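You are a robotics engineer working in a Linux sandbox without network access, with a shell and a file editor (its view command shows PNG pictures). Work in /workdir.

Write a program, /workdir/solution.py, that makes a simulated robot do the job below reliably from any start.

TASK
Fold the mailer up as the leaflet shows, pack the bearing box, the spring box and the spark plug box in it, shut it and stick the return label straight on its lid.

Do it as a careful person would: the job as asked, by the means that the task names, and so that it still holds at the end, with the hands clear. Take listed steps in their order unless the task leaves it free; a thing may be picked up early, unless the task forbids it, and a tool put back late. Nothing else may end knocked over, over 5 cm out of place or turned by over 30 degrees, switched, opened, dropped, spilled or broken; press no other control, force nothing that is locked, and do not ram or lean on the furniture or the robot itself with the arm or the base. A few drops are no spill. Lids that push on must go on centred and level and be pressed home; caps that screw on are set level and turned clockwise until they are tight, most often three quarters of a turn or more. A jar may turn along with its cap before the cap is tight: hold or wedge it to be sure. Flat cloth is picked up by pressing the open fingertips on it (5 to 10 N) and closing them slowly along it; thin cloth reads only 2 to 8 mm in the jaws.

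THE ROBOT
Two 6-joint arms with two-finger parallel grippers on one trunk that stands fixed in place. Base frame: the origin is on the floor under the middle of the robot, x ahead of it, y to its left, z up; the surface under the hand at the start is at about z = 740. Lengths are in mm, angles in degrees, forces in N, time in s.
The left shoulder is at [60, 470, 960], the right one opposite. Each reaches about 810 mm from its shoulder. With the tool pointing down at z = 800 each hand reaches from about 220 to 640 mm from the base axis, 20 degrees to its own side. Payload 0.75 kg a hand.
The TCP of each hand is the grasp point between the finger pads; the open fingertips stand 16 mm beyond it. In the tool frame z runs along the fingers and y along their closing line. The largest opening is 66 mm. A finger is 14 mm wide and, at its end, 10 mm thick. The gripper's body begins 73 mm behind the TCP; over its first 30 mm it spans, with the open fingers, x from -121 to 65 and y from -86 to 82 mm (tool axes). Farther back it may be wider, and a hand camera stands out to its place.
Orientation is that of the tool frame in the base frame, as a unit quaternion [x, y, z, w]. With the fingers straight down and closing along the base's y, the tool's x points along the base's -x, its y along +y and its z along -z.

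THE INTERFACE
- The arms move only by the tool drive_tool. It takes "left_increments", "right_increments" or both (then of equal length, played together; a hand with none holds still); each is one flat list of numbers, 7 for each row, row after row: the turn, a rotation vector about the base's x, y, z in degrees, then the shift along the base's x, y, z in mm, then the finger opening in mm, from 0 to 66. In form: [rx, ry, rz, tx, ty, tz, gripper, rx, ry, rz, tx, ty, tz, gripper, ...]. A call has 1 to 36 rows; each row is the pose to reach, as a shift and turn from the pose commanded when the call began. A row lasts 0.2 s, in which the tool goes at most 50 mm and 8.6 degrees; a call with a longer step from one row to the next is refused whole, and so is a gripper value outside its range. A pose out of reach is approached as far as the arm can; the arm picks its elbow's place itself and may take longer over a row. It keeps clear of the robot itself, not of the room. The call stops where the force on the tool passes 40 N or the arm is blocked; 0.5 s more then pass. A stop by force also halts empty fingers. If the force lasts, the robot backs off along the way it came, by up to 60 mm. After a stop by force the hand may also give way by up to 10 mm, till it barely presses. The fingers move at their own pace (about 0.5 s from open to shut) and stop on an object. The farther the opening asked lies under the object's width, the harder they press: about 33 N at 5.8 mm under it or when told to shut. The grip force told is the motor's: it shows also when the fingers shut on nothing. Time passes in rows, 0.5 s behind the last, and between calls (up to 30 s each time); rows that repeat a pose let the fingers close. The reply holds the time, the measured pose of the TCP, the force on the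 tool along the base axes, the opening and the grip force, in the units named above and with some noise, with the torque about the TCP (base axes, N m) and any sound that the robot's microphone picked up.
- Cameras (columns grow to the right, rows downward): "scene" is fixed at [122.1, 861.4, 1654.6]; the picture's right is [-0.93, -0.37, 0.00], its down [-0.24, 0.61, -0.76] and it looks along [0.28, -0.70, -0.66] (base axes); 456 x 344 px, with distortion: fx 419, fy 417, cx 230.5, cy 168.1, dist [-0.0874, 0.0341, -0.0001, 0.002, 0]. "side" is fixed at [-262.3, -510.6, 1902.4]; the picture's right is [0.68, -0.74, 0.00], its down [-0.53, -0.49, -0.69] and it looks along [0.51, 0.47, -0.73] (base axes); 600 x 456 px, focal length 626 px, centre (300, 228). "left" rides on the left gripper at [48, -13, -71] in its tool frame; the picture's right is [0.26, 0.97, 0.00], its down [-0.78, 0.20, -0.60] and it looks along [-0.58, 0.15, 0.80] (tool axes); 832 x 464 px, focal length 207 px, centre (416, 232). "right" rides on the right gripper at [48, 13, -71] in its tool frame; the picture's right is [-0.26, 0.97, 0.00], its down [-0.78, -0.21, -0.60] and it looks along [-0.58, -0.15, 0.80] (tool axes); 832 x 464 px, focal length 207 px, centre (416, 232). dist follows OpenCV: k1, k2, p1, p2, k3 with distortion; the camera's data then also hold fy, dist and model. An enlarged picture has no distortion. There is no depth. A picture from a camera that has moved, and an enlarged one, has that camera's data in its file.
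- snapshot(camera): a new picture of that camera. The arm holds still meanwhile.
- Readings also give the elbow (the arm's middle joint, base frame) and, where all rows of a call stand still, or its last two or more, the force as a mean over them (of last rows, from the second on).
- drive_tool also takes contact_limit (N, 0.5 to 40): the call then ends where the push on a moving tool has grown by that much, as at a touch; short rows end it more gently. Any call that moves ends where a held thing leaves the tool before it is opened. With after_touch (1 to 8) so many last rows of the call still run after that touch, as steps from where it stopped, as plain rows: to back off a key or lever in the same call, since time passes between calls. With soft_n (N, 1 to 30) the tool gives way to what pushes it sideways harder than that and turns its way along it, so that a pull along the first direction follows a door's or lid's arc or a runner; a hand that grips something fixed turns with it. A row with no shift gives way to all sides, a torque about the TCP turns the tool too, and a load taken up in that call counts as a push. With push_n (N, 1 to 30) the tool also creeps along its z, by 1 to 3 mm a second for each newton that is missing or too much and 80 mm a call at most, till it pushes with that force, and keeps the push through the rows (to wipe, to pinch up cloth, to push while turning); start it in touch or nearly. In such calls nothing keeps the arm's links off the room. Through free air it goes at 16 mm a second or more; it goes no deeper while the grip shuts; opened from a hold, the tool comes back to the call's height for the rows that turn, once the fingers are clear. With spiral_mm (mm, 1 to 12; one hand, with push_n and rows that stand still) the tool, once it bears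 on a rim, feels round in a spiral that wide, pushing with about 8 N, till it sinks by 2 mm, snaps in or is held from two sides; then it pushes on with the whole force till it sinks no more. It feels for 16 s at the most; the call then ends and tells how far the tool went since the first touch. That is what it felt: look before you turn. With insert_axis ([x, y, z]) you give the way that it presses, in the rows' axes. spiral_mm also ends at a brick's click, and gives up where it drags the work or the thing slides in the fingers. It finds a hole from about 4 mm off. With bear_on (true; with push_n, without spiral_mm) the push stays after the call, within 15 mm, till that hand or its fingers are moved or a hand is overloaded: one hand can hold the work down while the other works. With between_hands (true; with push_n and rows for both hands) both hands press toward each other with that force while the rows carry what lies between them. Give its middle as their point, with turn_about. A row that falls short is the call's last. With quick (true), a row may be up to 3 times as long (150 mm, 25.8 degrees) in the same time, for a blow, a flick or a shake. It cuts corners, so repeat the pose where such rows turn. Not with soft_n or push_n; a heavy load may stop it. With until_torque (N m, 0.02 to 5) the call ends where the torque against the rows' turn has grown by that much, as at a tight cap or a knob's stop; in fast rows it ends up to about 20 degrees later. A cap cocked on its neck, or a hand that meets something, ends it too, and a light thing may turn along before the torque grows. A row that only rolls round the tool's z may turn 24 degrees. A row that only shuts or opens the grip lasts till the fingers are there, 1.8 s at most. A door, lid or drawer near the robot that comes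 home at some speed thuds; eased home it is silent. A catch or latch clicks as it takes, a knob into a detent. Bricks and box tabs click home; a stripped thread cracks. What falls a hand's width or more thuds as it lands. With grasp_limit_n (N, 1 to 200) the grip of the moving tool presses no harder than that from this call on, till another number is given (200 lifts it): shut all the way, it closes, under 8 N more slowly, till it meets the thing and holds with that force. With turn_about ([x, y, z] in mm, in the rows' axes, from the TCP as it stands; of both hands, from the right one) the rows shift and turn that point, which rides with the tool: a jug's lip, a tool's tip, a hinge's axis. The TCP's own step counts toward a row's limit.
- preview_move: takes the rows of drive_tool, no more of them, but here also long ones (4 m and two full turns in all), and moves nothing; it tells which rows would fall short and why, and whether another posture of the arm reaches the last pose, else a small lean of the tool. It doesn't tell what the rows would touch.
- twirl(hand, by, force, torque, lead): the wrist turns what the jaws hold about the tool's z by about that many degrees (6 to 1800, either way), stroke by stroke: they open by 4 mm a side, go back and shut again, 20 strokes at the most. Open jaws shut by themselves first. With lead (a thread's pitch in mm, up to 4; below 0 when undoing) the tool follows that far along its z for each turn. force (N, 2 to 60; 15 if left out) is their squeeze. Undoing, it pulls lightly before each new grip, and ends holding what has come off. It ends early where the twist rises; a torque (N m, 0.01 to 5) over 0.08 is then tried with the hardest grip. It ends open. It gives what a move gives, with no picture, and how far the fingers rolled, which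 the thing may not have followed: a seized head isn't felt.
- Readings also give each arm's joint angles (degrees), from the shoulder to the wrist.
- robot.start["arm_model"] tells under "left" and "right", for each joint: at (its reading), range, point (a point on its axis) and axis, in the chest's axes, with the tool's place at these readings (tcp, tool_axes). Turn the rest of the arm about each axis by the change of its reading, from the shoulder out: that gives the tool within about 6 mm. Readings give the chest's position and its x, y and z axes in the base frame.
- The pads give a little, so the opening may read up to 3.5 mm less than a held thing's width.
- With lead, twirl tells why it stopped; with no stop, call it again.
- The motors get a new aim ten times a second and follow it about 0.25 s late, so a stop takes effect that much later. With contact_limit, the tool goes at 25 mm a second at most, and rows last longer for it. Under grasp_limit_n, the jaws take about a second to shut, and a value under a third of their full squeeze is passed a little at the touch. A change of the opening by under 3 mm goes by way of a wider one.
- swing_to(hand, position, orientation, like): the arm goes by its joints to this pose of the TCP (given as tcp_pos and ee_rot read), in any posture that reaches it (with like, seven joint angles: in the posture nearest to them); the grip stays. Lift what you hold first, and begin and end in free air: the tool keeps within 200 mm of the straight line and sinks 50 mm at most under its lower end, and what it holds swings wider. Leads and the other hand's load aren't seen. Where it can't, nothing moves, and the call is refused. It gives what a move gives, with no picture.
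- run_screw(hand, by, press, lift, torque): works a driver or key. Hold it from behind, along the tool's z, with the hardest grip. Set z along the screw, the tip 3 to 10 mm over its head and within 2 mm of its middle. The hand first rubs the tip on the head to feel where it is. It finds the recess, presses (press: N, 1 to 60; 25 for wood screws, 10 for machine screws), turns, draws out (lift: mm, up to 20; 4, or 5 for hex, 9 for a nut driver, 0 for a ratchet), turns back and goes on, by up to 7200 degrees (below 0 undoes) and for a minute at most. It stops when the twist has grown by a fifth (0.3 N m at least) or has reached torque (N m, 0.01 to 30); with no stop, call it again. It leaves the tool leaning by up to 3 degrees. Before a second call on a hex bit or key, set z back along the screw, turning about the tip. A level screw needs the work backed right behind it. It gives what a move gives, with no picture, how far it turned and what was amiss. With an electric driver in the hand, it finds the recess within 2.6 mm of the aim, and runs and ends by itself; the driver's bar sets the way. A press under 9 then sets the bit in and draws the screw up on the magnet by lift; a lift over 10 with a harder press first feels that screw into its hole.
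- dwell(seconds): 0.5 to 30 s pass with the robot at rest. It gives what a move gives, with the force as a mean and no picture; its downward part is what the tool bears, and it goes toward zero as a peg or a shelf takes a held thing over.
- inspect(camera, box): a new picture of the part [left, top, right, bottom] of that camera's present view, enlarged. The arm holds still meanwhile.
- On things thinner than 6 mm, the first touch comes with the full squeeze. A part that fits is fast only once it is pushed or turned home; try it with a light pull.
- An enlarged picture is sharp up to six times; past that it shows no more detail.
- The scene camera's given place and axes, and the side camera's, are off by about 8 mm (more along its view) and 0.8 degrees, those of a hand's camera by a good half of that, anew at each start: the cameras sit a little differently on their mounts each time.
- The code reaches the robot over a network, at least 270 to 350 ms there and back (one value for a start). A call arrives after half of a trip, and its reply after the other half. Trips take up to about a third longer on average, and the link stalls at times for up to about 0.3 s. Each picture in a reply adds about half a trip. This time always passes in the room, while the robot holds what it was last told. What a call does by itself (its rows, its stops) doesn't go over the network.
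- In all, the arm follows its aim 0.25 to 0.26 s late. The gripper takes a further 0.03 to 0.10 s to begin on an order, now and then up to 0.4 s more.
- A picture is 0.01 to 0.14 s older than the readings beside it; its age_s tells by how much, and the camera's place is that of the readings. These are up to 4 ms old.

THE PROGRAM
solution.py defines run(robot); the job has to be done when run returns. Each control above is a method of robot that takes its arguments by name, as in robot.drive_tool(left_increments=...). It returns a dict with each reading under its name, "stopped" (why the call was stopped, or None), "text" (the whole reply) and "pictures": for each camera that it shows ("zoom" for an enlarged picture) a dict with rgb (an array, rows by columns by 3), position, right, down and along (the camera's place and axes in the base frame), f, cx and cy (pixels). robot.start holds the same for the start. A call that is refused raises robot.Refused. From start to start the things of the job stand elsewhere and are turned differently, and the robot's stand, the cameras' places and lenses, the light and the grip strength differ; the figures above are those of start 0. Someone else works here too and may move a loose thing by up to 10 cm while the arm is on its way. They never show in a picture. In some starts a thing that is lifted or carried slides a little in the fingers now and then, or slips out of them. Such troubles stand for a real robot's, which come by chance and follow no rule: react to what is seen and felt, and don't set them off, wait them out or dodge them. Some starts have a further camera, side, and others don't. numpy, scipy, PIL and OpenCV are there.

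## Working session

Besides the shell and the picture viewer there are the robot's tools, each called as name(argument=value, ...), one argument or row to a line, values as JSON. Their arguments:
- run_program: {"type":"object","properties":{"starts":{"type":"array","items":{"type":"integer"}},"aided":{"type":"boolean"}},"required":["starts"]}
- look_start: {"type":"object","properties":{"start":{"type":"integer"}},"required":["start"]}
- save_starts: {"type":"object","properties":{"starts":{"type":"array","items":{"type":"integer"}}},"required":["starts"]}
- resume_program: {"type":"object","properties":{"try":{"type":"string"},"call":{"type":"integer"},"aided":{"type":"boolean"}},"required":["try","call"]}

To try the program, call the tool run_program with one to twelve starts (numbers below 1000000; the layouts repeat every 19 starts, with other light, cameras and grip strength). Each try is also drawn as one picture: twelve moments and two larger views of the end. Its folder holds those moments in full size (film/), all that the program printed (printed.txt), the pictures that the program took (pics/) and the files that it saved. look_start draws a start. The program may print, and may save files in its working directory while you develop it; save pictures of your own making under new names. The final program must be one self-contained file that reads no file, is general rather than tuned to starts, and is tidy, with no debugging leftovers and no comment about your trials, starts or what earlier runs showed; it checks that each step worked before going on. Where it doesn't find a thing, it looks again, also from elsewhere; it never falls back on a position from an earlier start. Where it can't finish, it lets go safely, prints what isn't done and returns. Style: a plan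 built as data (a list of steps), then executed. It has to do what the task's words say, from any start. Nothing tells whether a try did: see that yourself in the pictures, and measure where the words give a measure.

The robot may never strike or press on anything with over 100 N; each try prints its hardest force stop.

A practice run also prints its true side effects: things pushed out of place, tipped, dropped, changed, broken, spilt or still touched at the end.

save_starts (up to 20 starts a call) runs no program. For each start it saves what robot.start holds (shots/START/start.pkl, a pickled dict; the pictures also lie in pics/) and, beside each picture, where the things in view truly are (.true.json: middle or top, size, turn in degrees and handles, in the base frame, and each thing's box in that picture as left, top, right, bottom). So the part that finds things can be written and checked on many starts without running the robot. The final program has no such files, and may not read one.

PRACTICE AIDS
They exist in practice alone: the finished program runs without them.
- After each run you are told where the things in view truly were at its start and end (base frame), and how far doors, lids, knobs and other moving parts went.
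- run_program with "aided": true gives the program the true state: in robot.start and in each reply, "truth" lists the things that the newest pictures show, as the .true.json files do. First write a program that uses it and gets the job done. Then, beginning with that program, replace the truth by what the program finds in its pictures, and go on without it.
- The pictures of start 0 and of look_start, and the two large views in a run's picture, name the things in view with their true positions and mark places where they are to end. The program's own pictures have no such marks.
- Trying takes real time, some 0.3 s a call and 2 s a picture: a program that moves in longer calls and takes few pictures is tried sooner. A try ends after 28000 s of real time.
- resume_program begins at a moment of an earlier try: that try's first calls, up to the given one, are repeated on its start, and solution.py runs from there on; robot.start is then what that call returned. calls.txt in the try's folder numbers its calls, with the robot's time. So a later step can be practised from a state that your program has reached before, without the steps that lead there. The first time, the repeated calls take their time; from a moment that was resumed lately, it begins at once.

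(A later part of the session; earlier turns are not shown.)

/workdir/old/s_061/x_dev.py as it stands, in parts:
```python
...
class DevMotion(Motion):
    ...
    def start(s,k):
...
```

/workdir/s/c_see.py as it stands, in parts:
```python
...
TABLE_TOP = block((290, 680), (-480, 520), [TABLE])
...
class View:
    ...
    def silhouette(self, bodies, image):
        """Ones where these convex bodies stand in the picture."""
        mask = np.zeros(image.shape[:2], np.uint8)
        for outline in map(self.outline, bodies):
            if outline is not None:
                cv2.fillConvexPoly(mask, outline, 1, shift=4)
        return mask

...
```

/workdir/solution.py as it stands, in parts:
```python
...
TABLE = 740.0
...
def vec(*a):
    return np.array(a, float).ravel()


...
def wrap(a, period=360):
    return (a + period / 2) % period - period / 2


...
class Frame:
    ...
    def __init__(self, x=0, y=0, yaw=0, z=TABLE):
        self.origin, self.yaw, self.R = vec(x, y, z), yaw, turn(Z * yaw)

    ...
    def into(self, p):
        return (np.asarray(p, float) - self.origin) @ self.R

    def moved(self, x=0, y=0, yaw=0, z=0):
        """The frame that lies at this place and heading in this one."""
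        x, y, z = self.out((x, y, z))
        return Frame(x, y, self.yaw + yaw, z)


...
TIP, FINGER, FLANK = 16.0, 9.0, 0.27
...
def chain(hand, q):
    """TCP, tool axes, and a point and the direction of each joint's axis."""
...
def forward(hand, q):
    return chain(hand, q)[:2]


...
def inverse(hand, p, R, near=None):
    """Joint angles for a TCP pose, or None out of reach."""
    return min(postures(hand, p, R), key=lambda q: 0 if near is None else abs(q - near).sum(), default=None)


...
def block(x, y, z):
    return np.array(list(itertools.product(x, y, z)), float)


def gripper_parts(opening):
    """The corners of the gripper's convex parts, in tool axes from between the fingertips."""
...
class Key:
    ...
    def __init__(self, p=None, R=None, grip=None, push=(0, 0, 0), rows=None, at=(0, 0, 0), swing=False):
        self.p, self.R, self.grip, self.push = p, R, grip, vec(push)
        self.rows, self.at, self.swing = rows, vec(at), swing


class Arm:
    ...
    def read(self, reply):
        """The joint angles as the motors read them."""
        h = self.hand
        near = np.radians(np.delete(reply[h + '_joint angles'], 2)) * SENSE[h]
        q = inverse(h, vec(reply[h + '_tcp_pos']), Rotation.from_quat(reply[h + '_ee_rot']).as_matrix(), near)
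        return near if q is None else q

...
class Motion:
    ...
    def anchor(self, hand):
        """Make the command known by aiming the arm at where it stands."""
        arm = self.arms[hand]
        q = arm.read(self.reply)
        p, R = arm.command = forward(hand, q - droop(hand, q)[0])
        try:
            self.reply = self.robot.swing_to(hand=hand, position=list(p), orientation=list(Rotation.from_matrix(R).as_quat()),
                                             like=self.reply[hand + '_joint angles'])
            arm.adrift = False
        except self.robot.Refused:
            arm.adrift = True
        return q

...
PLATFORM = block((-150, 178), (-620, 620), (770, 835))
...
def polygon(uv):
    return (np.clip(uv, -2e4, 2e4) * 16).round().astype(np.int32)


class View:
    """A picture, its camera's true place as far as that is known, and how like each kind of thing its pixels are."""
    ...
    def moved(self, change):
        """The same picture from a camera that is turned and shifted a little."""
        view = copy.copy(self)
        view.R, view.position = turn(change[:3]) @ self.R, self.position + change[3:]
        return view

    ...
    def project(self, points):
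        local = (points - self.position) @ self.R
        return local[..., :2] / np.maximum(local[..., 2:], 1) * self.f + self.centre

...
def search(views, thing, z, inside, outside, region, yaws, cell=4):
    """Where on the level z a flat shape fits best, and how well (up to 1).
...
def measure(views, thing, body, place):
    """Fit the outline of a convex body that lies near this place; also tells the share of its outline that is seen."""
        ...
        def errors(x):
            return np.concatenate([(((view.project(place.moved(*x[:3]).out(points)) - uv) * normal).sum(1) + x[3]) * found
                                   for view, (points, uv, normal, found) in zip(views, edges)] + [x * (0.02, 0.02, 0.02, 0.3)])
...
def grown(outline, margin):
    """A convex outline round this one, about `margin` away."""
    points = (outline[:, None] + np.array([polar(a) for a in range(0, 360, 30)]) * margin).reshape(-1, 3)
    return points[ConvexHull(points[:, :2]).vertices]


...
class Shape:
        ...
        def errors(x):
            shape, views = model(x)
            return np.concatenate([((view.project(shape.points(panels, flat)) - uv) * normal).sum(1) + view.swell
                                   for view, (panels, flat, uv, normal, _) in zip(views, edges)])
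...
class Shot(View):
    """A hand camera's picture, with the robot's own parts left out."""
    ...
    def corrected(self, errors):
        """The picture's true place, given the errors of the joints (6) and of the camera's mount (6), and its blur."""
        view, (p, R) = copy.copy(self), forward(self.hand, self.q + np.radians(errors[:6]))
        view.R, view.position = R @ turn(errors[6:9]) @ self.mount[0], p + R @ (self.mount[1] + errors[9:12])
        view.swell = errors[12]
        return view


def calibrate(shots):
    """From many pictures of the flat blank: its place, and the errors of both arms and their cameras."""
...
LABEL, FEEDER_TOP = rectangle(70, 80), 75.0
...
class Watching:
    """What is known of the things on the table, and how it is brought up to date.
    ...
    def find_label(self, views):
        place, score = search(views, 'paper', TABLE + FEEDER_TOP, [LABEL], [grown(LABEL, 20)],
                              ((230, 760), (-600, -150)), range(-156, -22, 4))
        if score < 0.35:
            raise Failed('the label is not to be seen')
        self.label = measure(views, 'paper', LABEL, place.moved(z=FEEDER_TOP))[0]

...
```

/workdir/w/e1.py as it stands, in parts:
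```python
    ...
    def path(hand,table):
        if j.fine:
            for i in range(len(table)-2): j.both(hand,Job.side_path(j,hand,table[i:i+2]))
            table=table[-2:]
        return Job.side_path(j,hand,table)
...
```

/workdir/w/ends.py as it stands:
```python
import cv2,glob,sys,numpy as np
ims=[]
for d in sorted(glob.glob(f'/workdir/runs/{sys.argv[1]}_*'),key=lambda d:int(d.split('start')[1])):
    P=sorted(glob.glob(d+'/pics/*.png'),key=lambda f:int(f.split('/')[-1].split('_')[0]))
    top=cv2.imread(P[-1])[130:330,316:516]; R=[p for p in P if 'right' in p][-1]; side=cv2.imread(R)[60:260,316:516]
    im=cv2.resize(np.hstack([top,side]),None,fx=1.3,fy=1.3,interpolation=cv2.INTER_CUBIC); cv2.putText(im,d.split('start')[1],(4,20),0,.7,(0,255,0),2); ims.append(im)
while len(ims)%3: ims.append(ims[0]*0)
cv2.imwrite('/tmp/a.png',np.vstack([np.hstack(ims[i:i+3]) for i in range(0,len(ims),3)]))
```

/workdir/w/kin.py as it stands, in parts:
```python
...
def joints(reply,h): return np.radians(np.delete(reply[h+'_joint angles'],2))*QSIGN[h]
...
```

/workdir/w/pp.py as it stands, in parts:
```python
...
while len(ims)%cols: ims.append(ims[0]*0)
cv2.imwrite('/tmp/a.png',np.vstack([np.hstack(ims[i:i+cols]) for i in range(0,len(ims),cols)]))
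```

```bash
cd /workdir; ls runs/074_start57/pics | wc -l; ls runs/075_start75/pics | head -12; cat w/t9.py | head -40
cat > w/off.py <<'E'
# offline replay of the program's pictures: off.load(run) -> list of (time, hand, picture)
import sys,glob,json,pickle,os
exec(open(os.environ.get('SOL','/workdir/solution.py')).read())
MOUNT={}
for h,s in (('left',-1),('right',1)):
    j=json.load(open(f'/workdir/start0/pics/000_{h}.json')); st=pickle.load(open('/workdir/shots/0/start.pkl','rb'))
    R=Rotation.from_quat(st[h+'_ee_rot']).as_matrix(); pic=st['pictures'][h]
    MOUNT[h]=R.T@np.column_stack([pic['right'],pic['down'],pic['along']]),(vec(pic['position'])-st[h+'_tcp_pos'])@R
def load(run):
    T=[float(l.split()[1]) for l in open(f'/workdir/runs/{run}/calls.txt') if 'snapshot' in l]
    P=sorted(glob.glob(f'/workdir/runs/{run}/pics/*.png'),key=lambda f:int(f.split('/')[-1].split('_')[0]))[-len(T):]
    return [(t,f.split('_')[-1][:-4],f) for t,f in zip(T,P)]
def pose(h,f):
    j=json.load(open(f[:-4]+'.json')); Rc=np.column_stack([j['right'],j['down'],j['along']])
    u,_,v=np.linalg.svd(Rc@MOUNT[h][0].T); R=u@v
    return j,vec(j['position'])-R@MOUNT[h][1],R
def bodies(h,f,opening=66):
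    j,p,R=pose(h,f); q=inverse(h,p,R); p,R,joints,_=chain(h,q); cube=block(*[(-42,42)]*3)
    return [p+(part+Z*TIP)@R.T for part in gripper_parts(opening)]+[np.vstack([joints[i]+cube,joints[i+1]+cube]) for i in (1,2)]
def shot(L,i,errors=None):
    t,h,f=L[i]; j,p,R=pose(h,f); j['rgb']=cv2.imread(f)[...,::-1]
    other=[x for x in L if x[1]!=h and abs(x[0]-t)<1.5]
    s=Shot.__new__(Shot); View.__init__(s,j,bodies(h,f)[:2]+(bodies(other[0][1],other[0][2]) if other else [])+[PLATFORM])
    s.hand,s.q=h,inverse(h,p,R); p,R=forward(h,s.q); s.mount=R.T@s.R,(s.position-p)@R; s.rgb=j['rgb']
    return s.corrected(errors[h]) if errors else s
def calib(run,L):
    fn=f'/tmp/cal_{run}.pkl'
    if not os.path.exists(fn):
        pickle.dump(calibrate([shot(L,i) for i in range(20)])[1],open(fn,'wb'))
    return pickle.load(open(fn,'rb'))
E
cat > w/t13.py <<'E'
exec(open('/workdir/w/off.py').read())
ims=[]
for run in sys.argv[1:]:
    L=load(run); E=calib(run,L)
    for i,(t,h,f) in enumerate(L):
        if t>1500 and h=='right' and i>2 and pose(h,f)[0]['position'][2]<960 and L[i-1][1]=='right' and pose(*L[i-1][1:])[0]['position'][2]>1120 and pose(h,f)[0]['position'][1]<-200:
            w=Watching(None); w.find_label([shot(L,i-1,E)]); v=shot(L,i,E); place=w.label
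            x,y,z=place.out(LABEL).mean(0); slack=25
            rough,score=search([v],'paper',z,[LABEL],[grown(LABEL,15)],((x-slack,x+slack),(y-slack,y+slack)),place.yaw+np.arange(-slack,slack+1,3),2)
            found,seen=measure([v],'paper',LABEL,rough.moved(z=place.origin[2]-TABLE))
            print(run,t,np.round(place.origin),round(place.yaw),'score %.2f seen %.2f'%(score,seen),np.round(vec(*place.into(found.origin)[:2],wrap(found.yaw-place.yaw)),1),flush=True)
            c=v.project(place.origin).astype(int); im=np.ascontiguousarray(v.rgb[...,::-1]); lk=cv2.cvtColor((v.like['paper']*127+128).astype(np.uint8),cv2.COLOR_GRAY2BGR)
            out=[]
            for a in im,lk:
                a=cv2.resize(a,None,fx=2,fy=2,interpolation=cv2.INTER_CUBIC)
                if a is not im:
                    for pl,col in (place,(0,0,255)),(found,(0,255,0)): cv2.polylines(a,[polygon(v.project(pl.out(LABEL))*2+.5)],True,col,1,shift=4)
                a=cv2.copyMakeBorder(a,200,200,200,200,0); out.append(a[c[1]*2+50:c[1]*2+350,c[0]*2+70:c[0]*2+330])
            a=np.hstack(out); cv2.putText(a,run[4:],(4,20),0,.6,(0,255,0),2); ims.append(a)
while len(ims)%3: ims.append(ims[0]*0)
cv2.imwrite('/tmp/a.png',np.vstack([np.hstack(ims[i:i+3]) for i in range(0,len(ims),3)]))
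E
time python3 w/t13.py 075_start75 075_start94 075_start69
```

```text
324
000_left.json
000_left.png
000_right.json
000_right.png
000_scene.json
000_scene.png
000_side.json
000_side.png
006_left.json
006_left.png
007_right.json
007_right.png
# batch: t9.py tag run... ; env PATCH=file to exec after the sources; only looks with bends unless ALL=1
import os
exec(open('/workdir/w/tr.py').read())
if os.environ.get('PATCH'): exec(open(os.environ['PATCH']).read())
def tied(A):
    A=dict(A)
    for h in HANDS:
        t=A.pop(h+' top',None)
        if t is not None and h+' inner' in A: A[h+' inner']=(t+A[h+' inner'])/2
    return A
only=os.environ.get('ONLY','')
for run in sys.argv[1:]:
    for L in looks(run):
        if L['pose'] is None or not (L['bends'] or os.environ.get('ALL')) or not any(only in b for b in L['doubtful'] or ['']): continue
        V=[load(run,n) for n in L['pics']]; t=time.time()
        bends={k:v for k,v in L['bends'].items() if k in HINGES}; doubt=[k for k in L['doubtful'] if k in HINGES]
        S,seen=follow(V,Shape(Frame(*L['before'][0]),tied(L['before'][1])),bends,doubt); T=tied(L['angles'])
        e=f3(S.place)-L['pose']; e[2]=wrap(e[2]); E={n:S.angles[n]-a for n,a in T.items()}
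        print(run,L['step'],L['pics'],f'{seen:.2f}',e,'|',*[f"{d}: {S.angles[d]:.0f}/{T.get(d,np.nan):.0f}" for d in doubt],'|',short({n:d for n,d in E.items() if abs(d)>5}),f'{time.time()-t:.0f}s',flush=True)
075_start75 1728.2 [ 320. -452.  815.] -83 score 0.28 seen 0.25 [21.9 -2.9  1.6]
075_start75 1759.3 [ 320. -451.  815.] -83 score 0.29 seen 0.14 [16.3 -2.7 -0.1]
075_start75 1789.9 [ 320. -452.  815.] -83 score 0.23 seen 0.11 [16.2 -1.3 -0.7]
075_start75 1819.8 [ 320. -451.  815.] -83 score 0.28 seen 0.14 [16.3 -2.3  0.1]
075_start94 1725.6 [ 320. -452.  815.] -83 score 0.75 seen 0.91 [ 0.  -0.9  0.4]
075_start69 1692.9 [ 527. -394.  815.] -119 score 0.77 seen 0.95 [ 0.2  0.4 -0.2]
real	0m19.834s
user	0m21.363s
sys	0m0.980s
```

View /tmp/a.png

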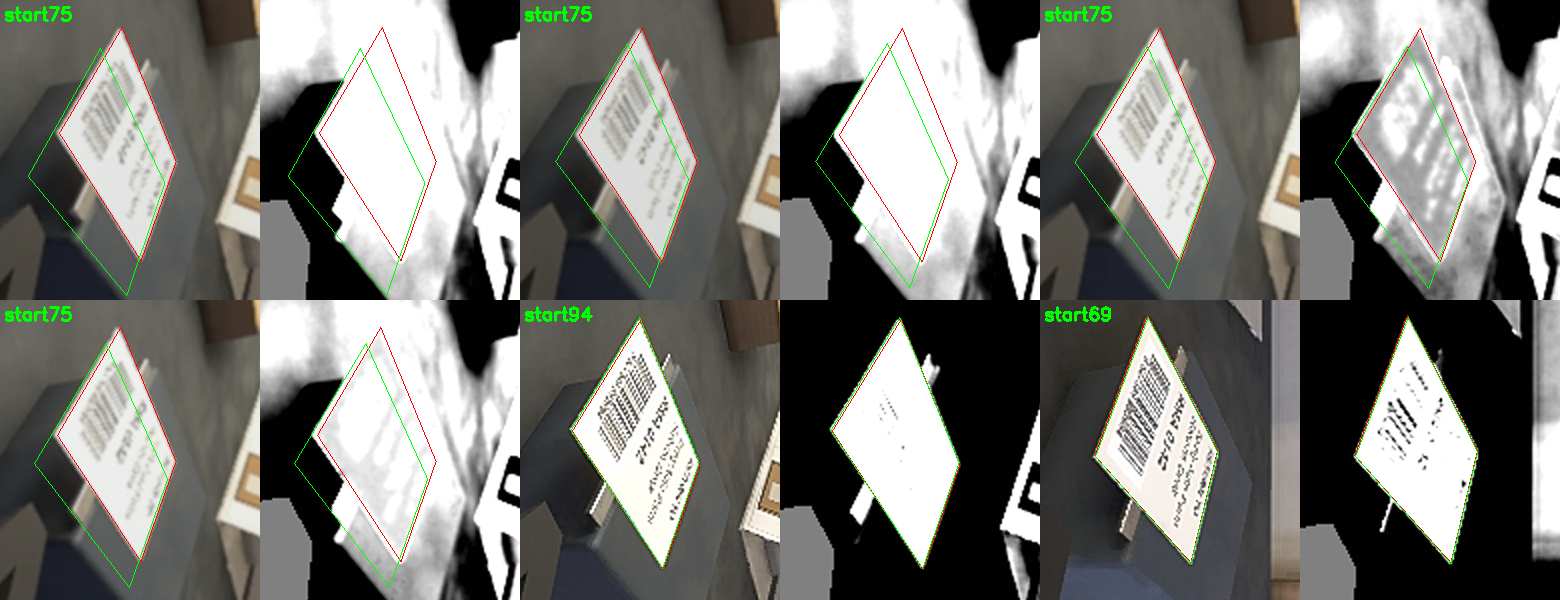

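```bash
cd /workdir; cat > w/t14.py <<'E'
exec(open('/workdir/w/off.py').read())
greys=[]
_tc=View.table_colour
def tc(p):
    g=_tc(p); greys.append((g,len(p))); return g
View.table_colour=staticmethod(tc)
def stats(v,place):
    g,n=greys[-1]; tot=v.rgb.astype(float).sum(2)
    m=v.silhouette([place.out(LABEL*.9)],v.rgb)>0; ring=(v.silhouette([place.out(grown(LABEL,25))],v.rgb)>0)&~(v.silhouette([place.out(grown(LABEL,6))],v.rgb)>0)&(v.clear>0)
    on=(v.silhouette([TABLE_TOP],v.rgb)*v.clear)>0
    return 'grey %s n %d table p15/50 %s | label p75 %.0f ring p50/90 %s'%(np.round(g),n,np.round(np.percentile(tot[on],[15,50])) if on.any() else '-',np.percentile(tot[m],75),np.round(np.percentile(tot[ring],[50,90])))
for run in sys.argv[1:]:
    L=load(run); E=calib(run,L)
    for i,(t,h,f) in enumerate(L):
        if t>1500 and h=='right' and i>2 and pose(h,f)[0]['position'][2]<960 and L[i-1][1]=='right' and pose(*L[i-1][1:])[0]['position'][2]>1120 and pose(h,f)[0]['position'][1]<-200:
            w=Watching(None); v0=shot(L,i-1,E); w.find_label([v0]); place=w.label; s0=stats(v0,place); v=shot(L,i,E)
            x,y,z=place.out(LABEL).mean(0); slack=25
            rough,score=search([v],'paper',z,[LABEL],[grown(LABEL,15)],((x-slack,x+slack),(y-slack,y+slack)),place.yaw+np.arange(-slack,slack+1,3),2)
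            found,seen=measure([v],'paper',LABEL,rough.moved(z=place.origin[2]-TABLE))
            print(run[9:],'far ',s0); print(run[9:],'near',stats(v,place),'%.2f %.2f'%(score,seen),flush=True); break
E
(python3 w/t14.py $(cd runs; ls -d 074_*) > w/o1.txt 2>&1 &  python3 w/t14.py $(cd runs; ls -d 075_*) > w/o2.txt 2>&1; wait); cat w/o1.txt w/o2.txt
```

```text
57 far  grey [74. 76. 76.] n 89349 table p15/50 [190. 224.] | label p75 718 ring p50/90 [211. 225.]
57 near grey [101. 105. 108.] n 112728 table p15/50 [283. 311.] | label p75 765 ring p50/90 [242. 317.] 0.74 0.98
58 far  grey [58. 59. 59.] n 95246 table p15/50 [150. 174.] | label p75 558 ring p50/90 [137. 168.]
58 near grey [68. 69. 72.] n 120468 table p15/50 [182. 207.] | label p75 650 ring p50/90 [176. 202.] 0.76 0.95
59 far  grey [99. 97. 94.] n 84819 table p15/50 [260. 292.] | label p75 764 ring p50/90 [216. 258.]
59 near grey [90. 89. 87.] n 94572 table p15/50 [238. 262.] | label p75 765 ring p50/90 [211. 266.] 0.77 0.95
60 far  grey [86. 84. 81.] n 95943 table p15/50 [196. 251.] | label p75 737 ring p50/90 [252. 288.]
60 near grey [93. 91. 90.] n 111538 table p15/50 [230. 272.] | label p75 765 ring p50/90 [263. 323.] 0.74 0.91
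61 far  grey [97. 94. 89.] n 89771 table p15/50 [241. 281.] | label p75 765 ring p50/90 [278. 303.]
61 near grey [117. 113. 109.] n 101732 table p15/50 [284. 342.] | label p75 765 ring p50/90 [313. 366.] 0.70 0.93
62 far  grey [55. 53. 49.] n 91638 table p15/50 [131. 157.] | label p75 552 ring p50/90 [155. 166.]
62 near grey [69. 67. 65.] n 84759 table p15/50 [175. 200.] | label p75 634 ring p50/90 [182. 212.] 0.77 0.95
63 far  grey [75. 84. 85.] n 98322 table p15/50 [192. 248.] | label p75 732 ring p50/90 [250. 279.]
63 near grey [63. 72. 74.] n 131028 table p15/50 [173. 208.] | label p75 651 ring p50/90 [189. 220.] 0.77 0.95
64 far  grey [82. 80. 79.] n 87531 table p15/50 [204. 245.] | label p75 713 ring p50/90 [229. 249.]
64 near grey [81. 78. 77.] n 121541 table p15/50 [201. 234.] | label p75 696 ring p50/90 [205. 231.] 0.76 0.93
65 far  grey [89. 83. 77.] n 93108 table p15/50 [199. 247.] | label p75 765 ring p50/90 [246. 271.]
65 near grey [84. 79. 78.] n 132607 table p15/50 [200. 249.] | label p75 754 ring p50/90 [218. 249.] 0.69 0.98
66 far  grey [ 90.  99. 101.] n 92265 table p15/50 [232. 291.] | label p75 764 ring p50/90 [263. 290.]
66 near grey [82. 90. 94.] n 114750 table p15/50 [230. 263.] | label p75 764 ring p50/90 [250. 285.] 0.78 0.95
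67 far  grey [85. 87. 92.] n 91098 table p15/50 [234. 266.] | label p75 737 ring p50/90 [216. 251.]
67 near grey [79. 81. 87.] n 111972 table p15/50 [217. 245.] | label p75 734 ring p50/90 [205. 249.] 0.76 0.93
68 far  grey [71. 72. 70.] n 82646 table p15/50 [176. 219.] | label p75 730 ring p50/90 [216. 230.]
68 near grey [81. 81. 83.] n 44286 table p15/50 [174. 246.] | label p75 717 ring p50/90 [218. 260.] 0.73 0.93
69 far  grey [74. 71. 66.] n 90093 table p15/50 [189. 217.] | label p75 742 ring p50/90 [197. 223.]
69 near grey [73. 73. 74.] n 115040 table p15/50 [182. 218.] | label p75 756 ring p50/90 [163. 226.] 0.77 0.95
70 far  grey [103.  96.  88.] n 84489 table p15/50 [234. 297.] | label p75 764 ring p50/90 [293. 323.]
70 near grey [96. 89. 82.] n 125476 table p15/50 [234. 264.] | label p75 738 ring p50/90 [243. 283.] 0.75 0.95
71 far  grey [77. 76. 71.] n 85130 table p15/50 [200. 224.] | label p75 698 ring p50/90 [186. 214.]
71 near grey [71. 72. 68.] n 98100 table p15/50 [188. 209.] | label p75 672 ring p50/90 [190. 214.] 0.78 0.95
72 far  grey [78. 80. 78.] n 92760 table p15/50 [206. 235.] | label p75 716 ring p50/90 [198. 220.]
72 near grey [74. 76. 74.] n 114337 table p15/50 [207. 220.] | label p75 746 ring p50/90 [186. 236.] 0.74 0.93
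73 far  grey [55. 56. 54.] n 86947 table p15/50 [140. 166.] | label p75 610 ring p50/90 [176. 192.]
73 near grey [78. 79. 85.] n 113338 table p15/50 [206. 241.] | label p75 687 ring p50/90 [200. 244.] 0.76 0.98
74 far  grey [92. 89. 83.] n 91151 table p15/50 [231. 262.] | label p75 741 ring p50/90 [232. 250.]
74 near grey [85. 83. 80.] n 120742 table p15/50 [228. 246.] | label p75 743 ring p50/90 [207. 248.] 0.76 0.98
75 far  grey [107. 106.  98.] n 88621 table p15/50 [262. 322.] | label p75 765 ring p50/90 [311. 364.]
75 near grey [47. 45. 42.] n 24820 table p15/50 [143. 268.] | label p75 683 ring p50/90 [267. 300.] 0.28 0.25
88 far  grey [74. 73. 71.] n 90691 table p15/50 [192. 218.] | label p75 717 ring p50/90 [193. 211.]
88 near grey [89. 90. 90.] n 114765 table p15/50 [237. 267.] | label p75 765 ring p50/90 [218. 264.] 0.77 0.98
89 far  grey [66. 65. 67.] n 84273 table p15/50 [163. 202.] | label p75 653 ring p50/90 [203. 227.]
89 near grey [80. 79. 83.] n 125222 table p15/50 [216. 239.] | label p75 709 ring p50/90 [229. 266.] 0.78 0.98
91 far  grey [80. 83. 81.] n 92322 table p15/50 [216. 245.] | label p75 699 ring p50/90 [201. 221.]
91 near grey [82. 86. 87.] n 115266 table p15/50 [231. 252.] | label p75 735 ring p50/90 [218. 643.] 0.67 0.89
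93 far  grey [78. 81. 79.] n 91377 table p15/50 [211. 238.] | label p75 755 ring p50/90 [202. 226.]
93 near grey [72. 75. 77.] n 120763 table p15/50 [199. 221.] | label p75 750 ring p50/90 [171. 219.] 0.76 0.95
94 far  grey [81. 78. 71.] n 89287 table p15/50 [197. 235.] | label p75 756 ring p50/90 [232. 265.]
94 near grey [71. 64. 62.] n 25135 table p15/50 [163. 251.] | label p75 761 ring p50/90 [253. 278.] 0.75 0.91
```

```bash
cd /workdir; python3 w/ends.py 075
```

```text
(no output)
```

View /tmp/a.png

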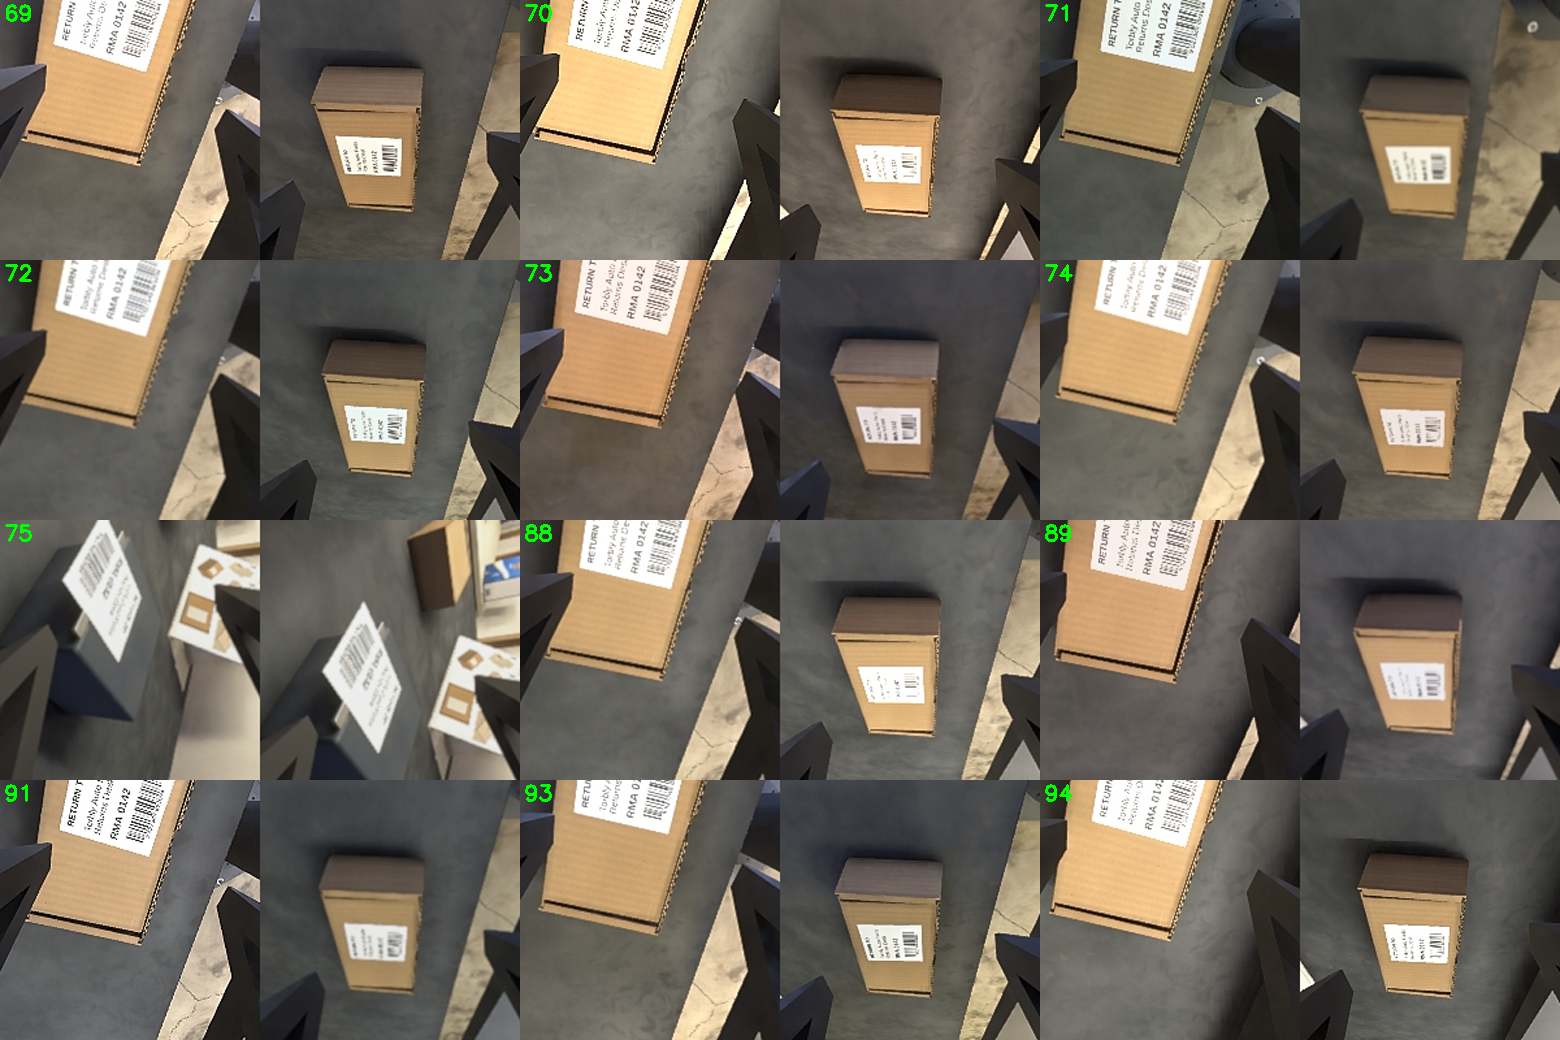

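```bash
cd /workdir; python3 - <<'E'
import cv2,glob,numpy as np
rows=[]
for run in ['075_start70','075_start89','074_start67','075_start69']:
    T=[float(l.split()[1]) for l in open(f'runs/{run}/calls.txt') if 'snapshot' in l]
    P=sorted(glob.glob(f'runs/{run}/pics/*.png'),key=lambda f:int(f.split('/')[-1].split('_')[0]))[-len(T):]
    L=[(t,f) for t,f in zip(T,P) if 'left' in f][-8:]
    ims=[]
    for t,f in L:
        im=cv2.imread(f)[0:330,316:516].copy(); cv2.putText(im,f'{run[9:]} {t:.0f}',(4,20),0,.6,(0,255,0),2); ims.append(im)
    rows.append(np.hstack(ims))
cv2.imwrite('/tmp/a.png',np.vstack(rows))
E
grep -n "class Shutting" -A200 s/e_pack.py
```

```text
198:class Shutting(Packing):
199-    """The lid goes down with its wings and its tuck inside."""
200-
201-    def fold_wing(self, hand):
202-        s, wing = SIDE[hand], f'{hand} wing'
203-        poses = {0: (1, 27, -4), 80: (-15, 42, -5), 156: (-25, 36, -15)}
204-
205-        def key(a, gap=0, **how):
206-            flex = 0 if gap else 6 * cosd(a) * min(a / 15, 1)
207-            return self.bear(wing, {**self.angles, 'lid': self.angles['lid'] + flex, wing: a}, (s * 132, 176),
208-                             slant(*along(a, poses), s), gap, force=3, **how)
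209-        self.push_over(hand, key, self.angles[wing], 146)
210-
211-    def crease_tuck(self):
212-        """Slip the jaws over the tuck and turn them about its hinge."""
213-        def key(a, grip, back=0, rows=2, swing=False):
214-            Rf, tf = fold_up({**self.angles, 'tuck': a})['tuck']
215-            body = Rf @ polar(122 - a * 0.15)
216-            return Key(Rf @ vec(22, 240, CARD / 2) + tf + body * back, aim(body, -X), grip, rows=rows, swing=swing)
217-        rest = self.angles['tuck']
218-        self.go(left=[key(rest, 44, 75, None, True), key(rest, 44, rows=5), key(rest, 7, rows=3)]
219-                + [key(a, 7) for a in np.linspace(rest, 94, 11)])
220-        self.m.wait(6)
221-        self.go(left=[key(a, 7, rows=1) for a in np.linspace(88, 52, 8)] + [key(52, 30, rows=3), key(52, 30, 75, 4)])
222-
223-    def tuck_key(self, lid, tuck, reach, force, tilt, grip, side=0, gap=0, rows=2):
224-        """The front fingertip bears on the tuck, `reach` from its hinge; the other one stands over the lid."""
225-        back = np.interp(tuck, (75, 95), (91, 84.5))
226-        Rf, tf = fold_up({'back': back, 'lid': lid + 90 - back, 'tuck': tuck})['tuck']
227-        R, normal = aim(lean(side, tilt), -X), Rf[:, 2]
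228-        front = -np.sign(R[1, 1])
229-        edge = vec(5 * np.tanh(8 * normal @ R[:, 0]), front * (grip / 2 + 7 * np.clip(front * 8 * normal @ R[:, 1], 0, 1)), 0)
230-        return Key(Rf @ vec(np.interp(lid, (0, 50), (20, 42)), 229.5 + reach, -gap) + tf, R, grip, normal * force, rows, edge)
231-
232-    def lid_key(self, lid, tilt, grip, force=1, drag=0, gap=0, rows=2):
233-        """The rear fingertip bears on the lid."""
234-        Rf, tf = fold_up({'back': 86, 'lid': lid + 4})['lid']
235-        R = aim(lean(-22, tilt), -X)
236-        return Key(Rf @ vec(42, 204, -gap) + tf, R, grip, Rf[:, 2] * force + Rf[:, 1] * drag, rows, (0, np.sign(R[1, 1]) * grip / 2, 0))
237-
238-    def shut(self):
239-        """With the jaws astride the corner of lid and tuck, bring the tuck down behind the front wall; press the lid home."""
240-        lid, tuck = self.angles['back'] + self.angles['lid'] - 90, self.angles['tuck']
241-        start = self.tuck_key(lid, tuck, 35, 0, 5, 66, -28, gap=15, rows=None)
242-        self.go(left=[Key(start.p + (0, -25, 45), start.R, 66, at=start.at, swing=True), start])
243-        path = [(lid, tuck, 35, 0, 5, 66, -28), (13, 64, 35, 2.5, 0, 66, -26), (30, 74, 34, 3.5, -12, 66, -24),
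244-                (45, 90, 33, 5, -24, 48, -22), (55, 107, 33, 6, -30, 37, -22), (69, 103, 32, 4.5, -28, 37, -22)]
245-        self.both('left', [self.tuck_key(*row) for a, b in zip(path, path[1:]) for row in np.linspace(a, b, 4)[1:]], -4 * X)
246-        self.both('left', [self.lid_key(71, -12, 44, rows=3), self.lid_key(74, -5, 66, rows=3)]
247-                  + [self.lid_key(a, -5, 66, 3) for a in (79, 84, 89)] + [self.lid_key(91, -5, 66, 12, 5, rows=4)], -4 * X)
248-        self.m.wait(15)
249-        self.both('left', [self.lid_key(90, -5, 66, 0, gap=gap) for gap in (0, 10, 60)], -4 * X)
```

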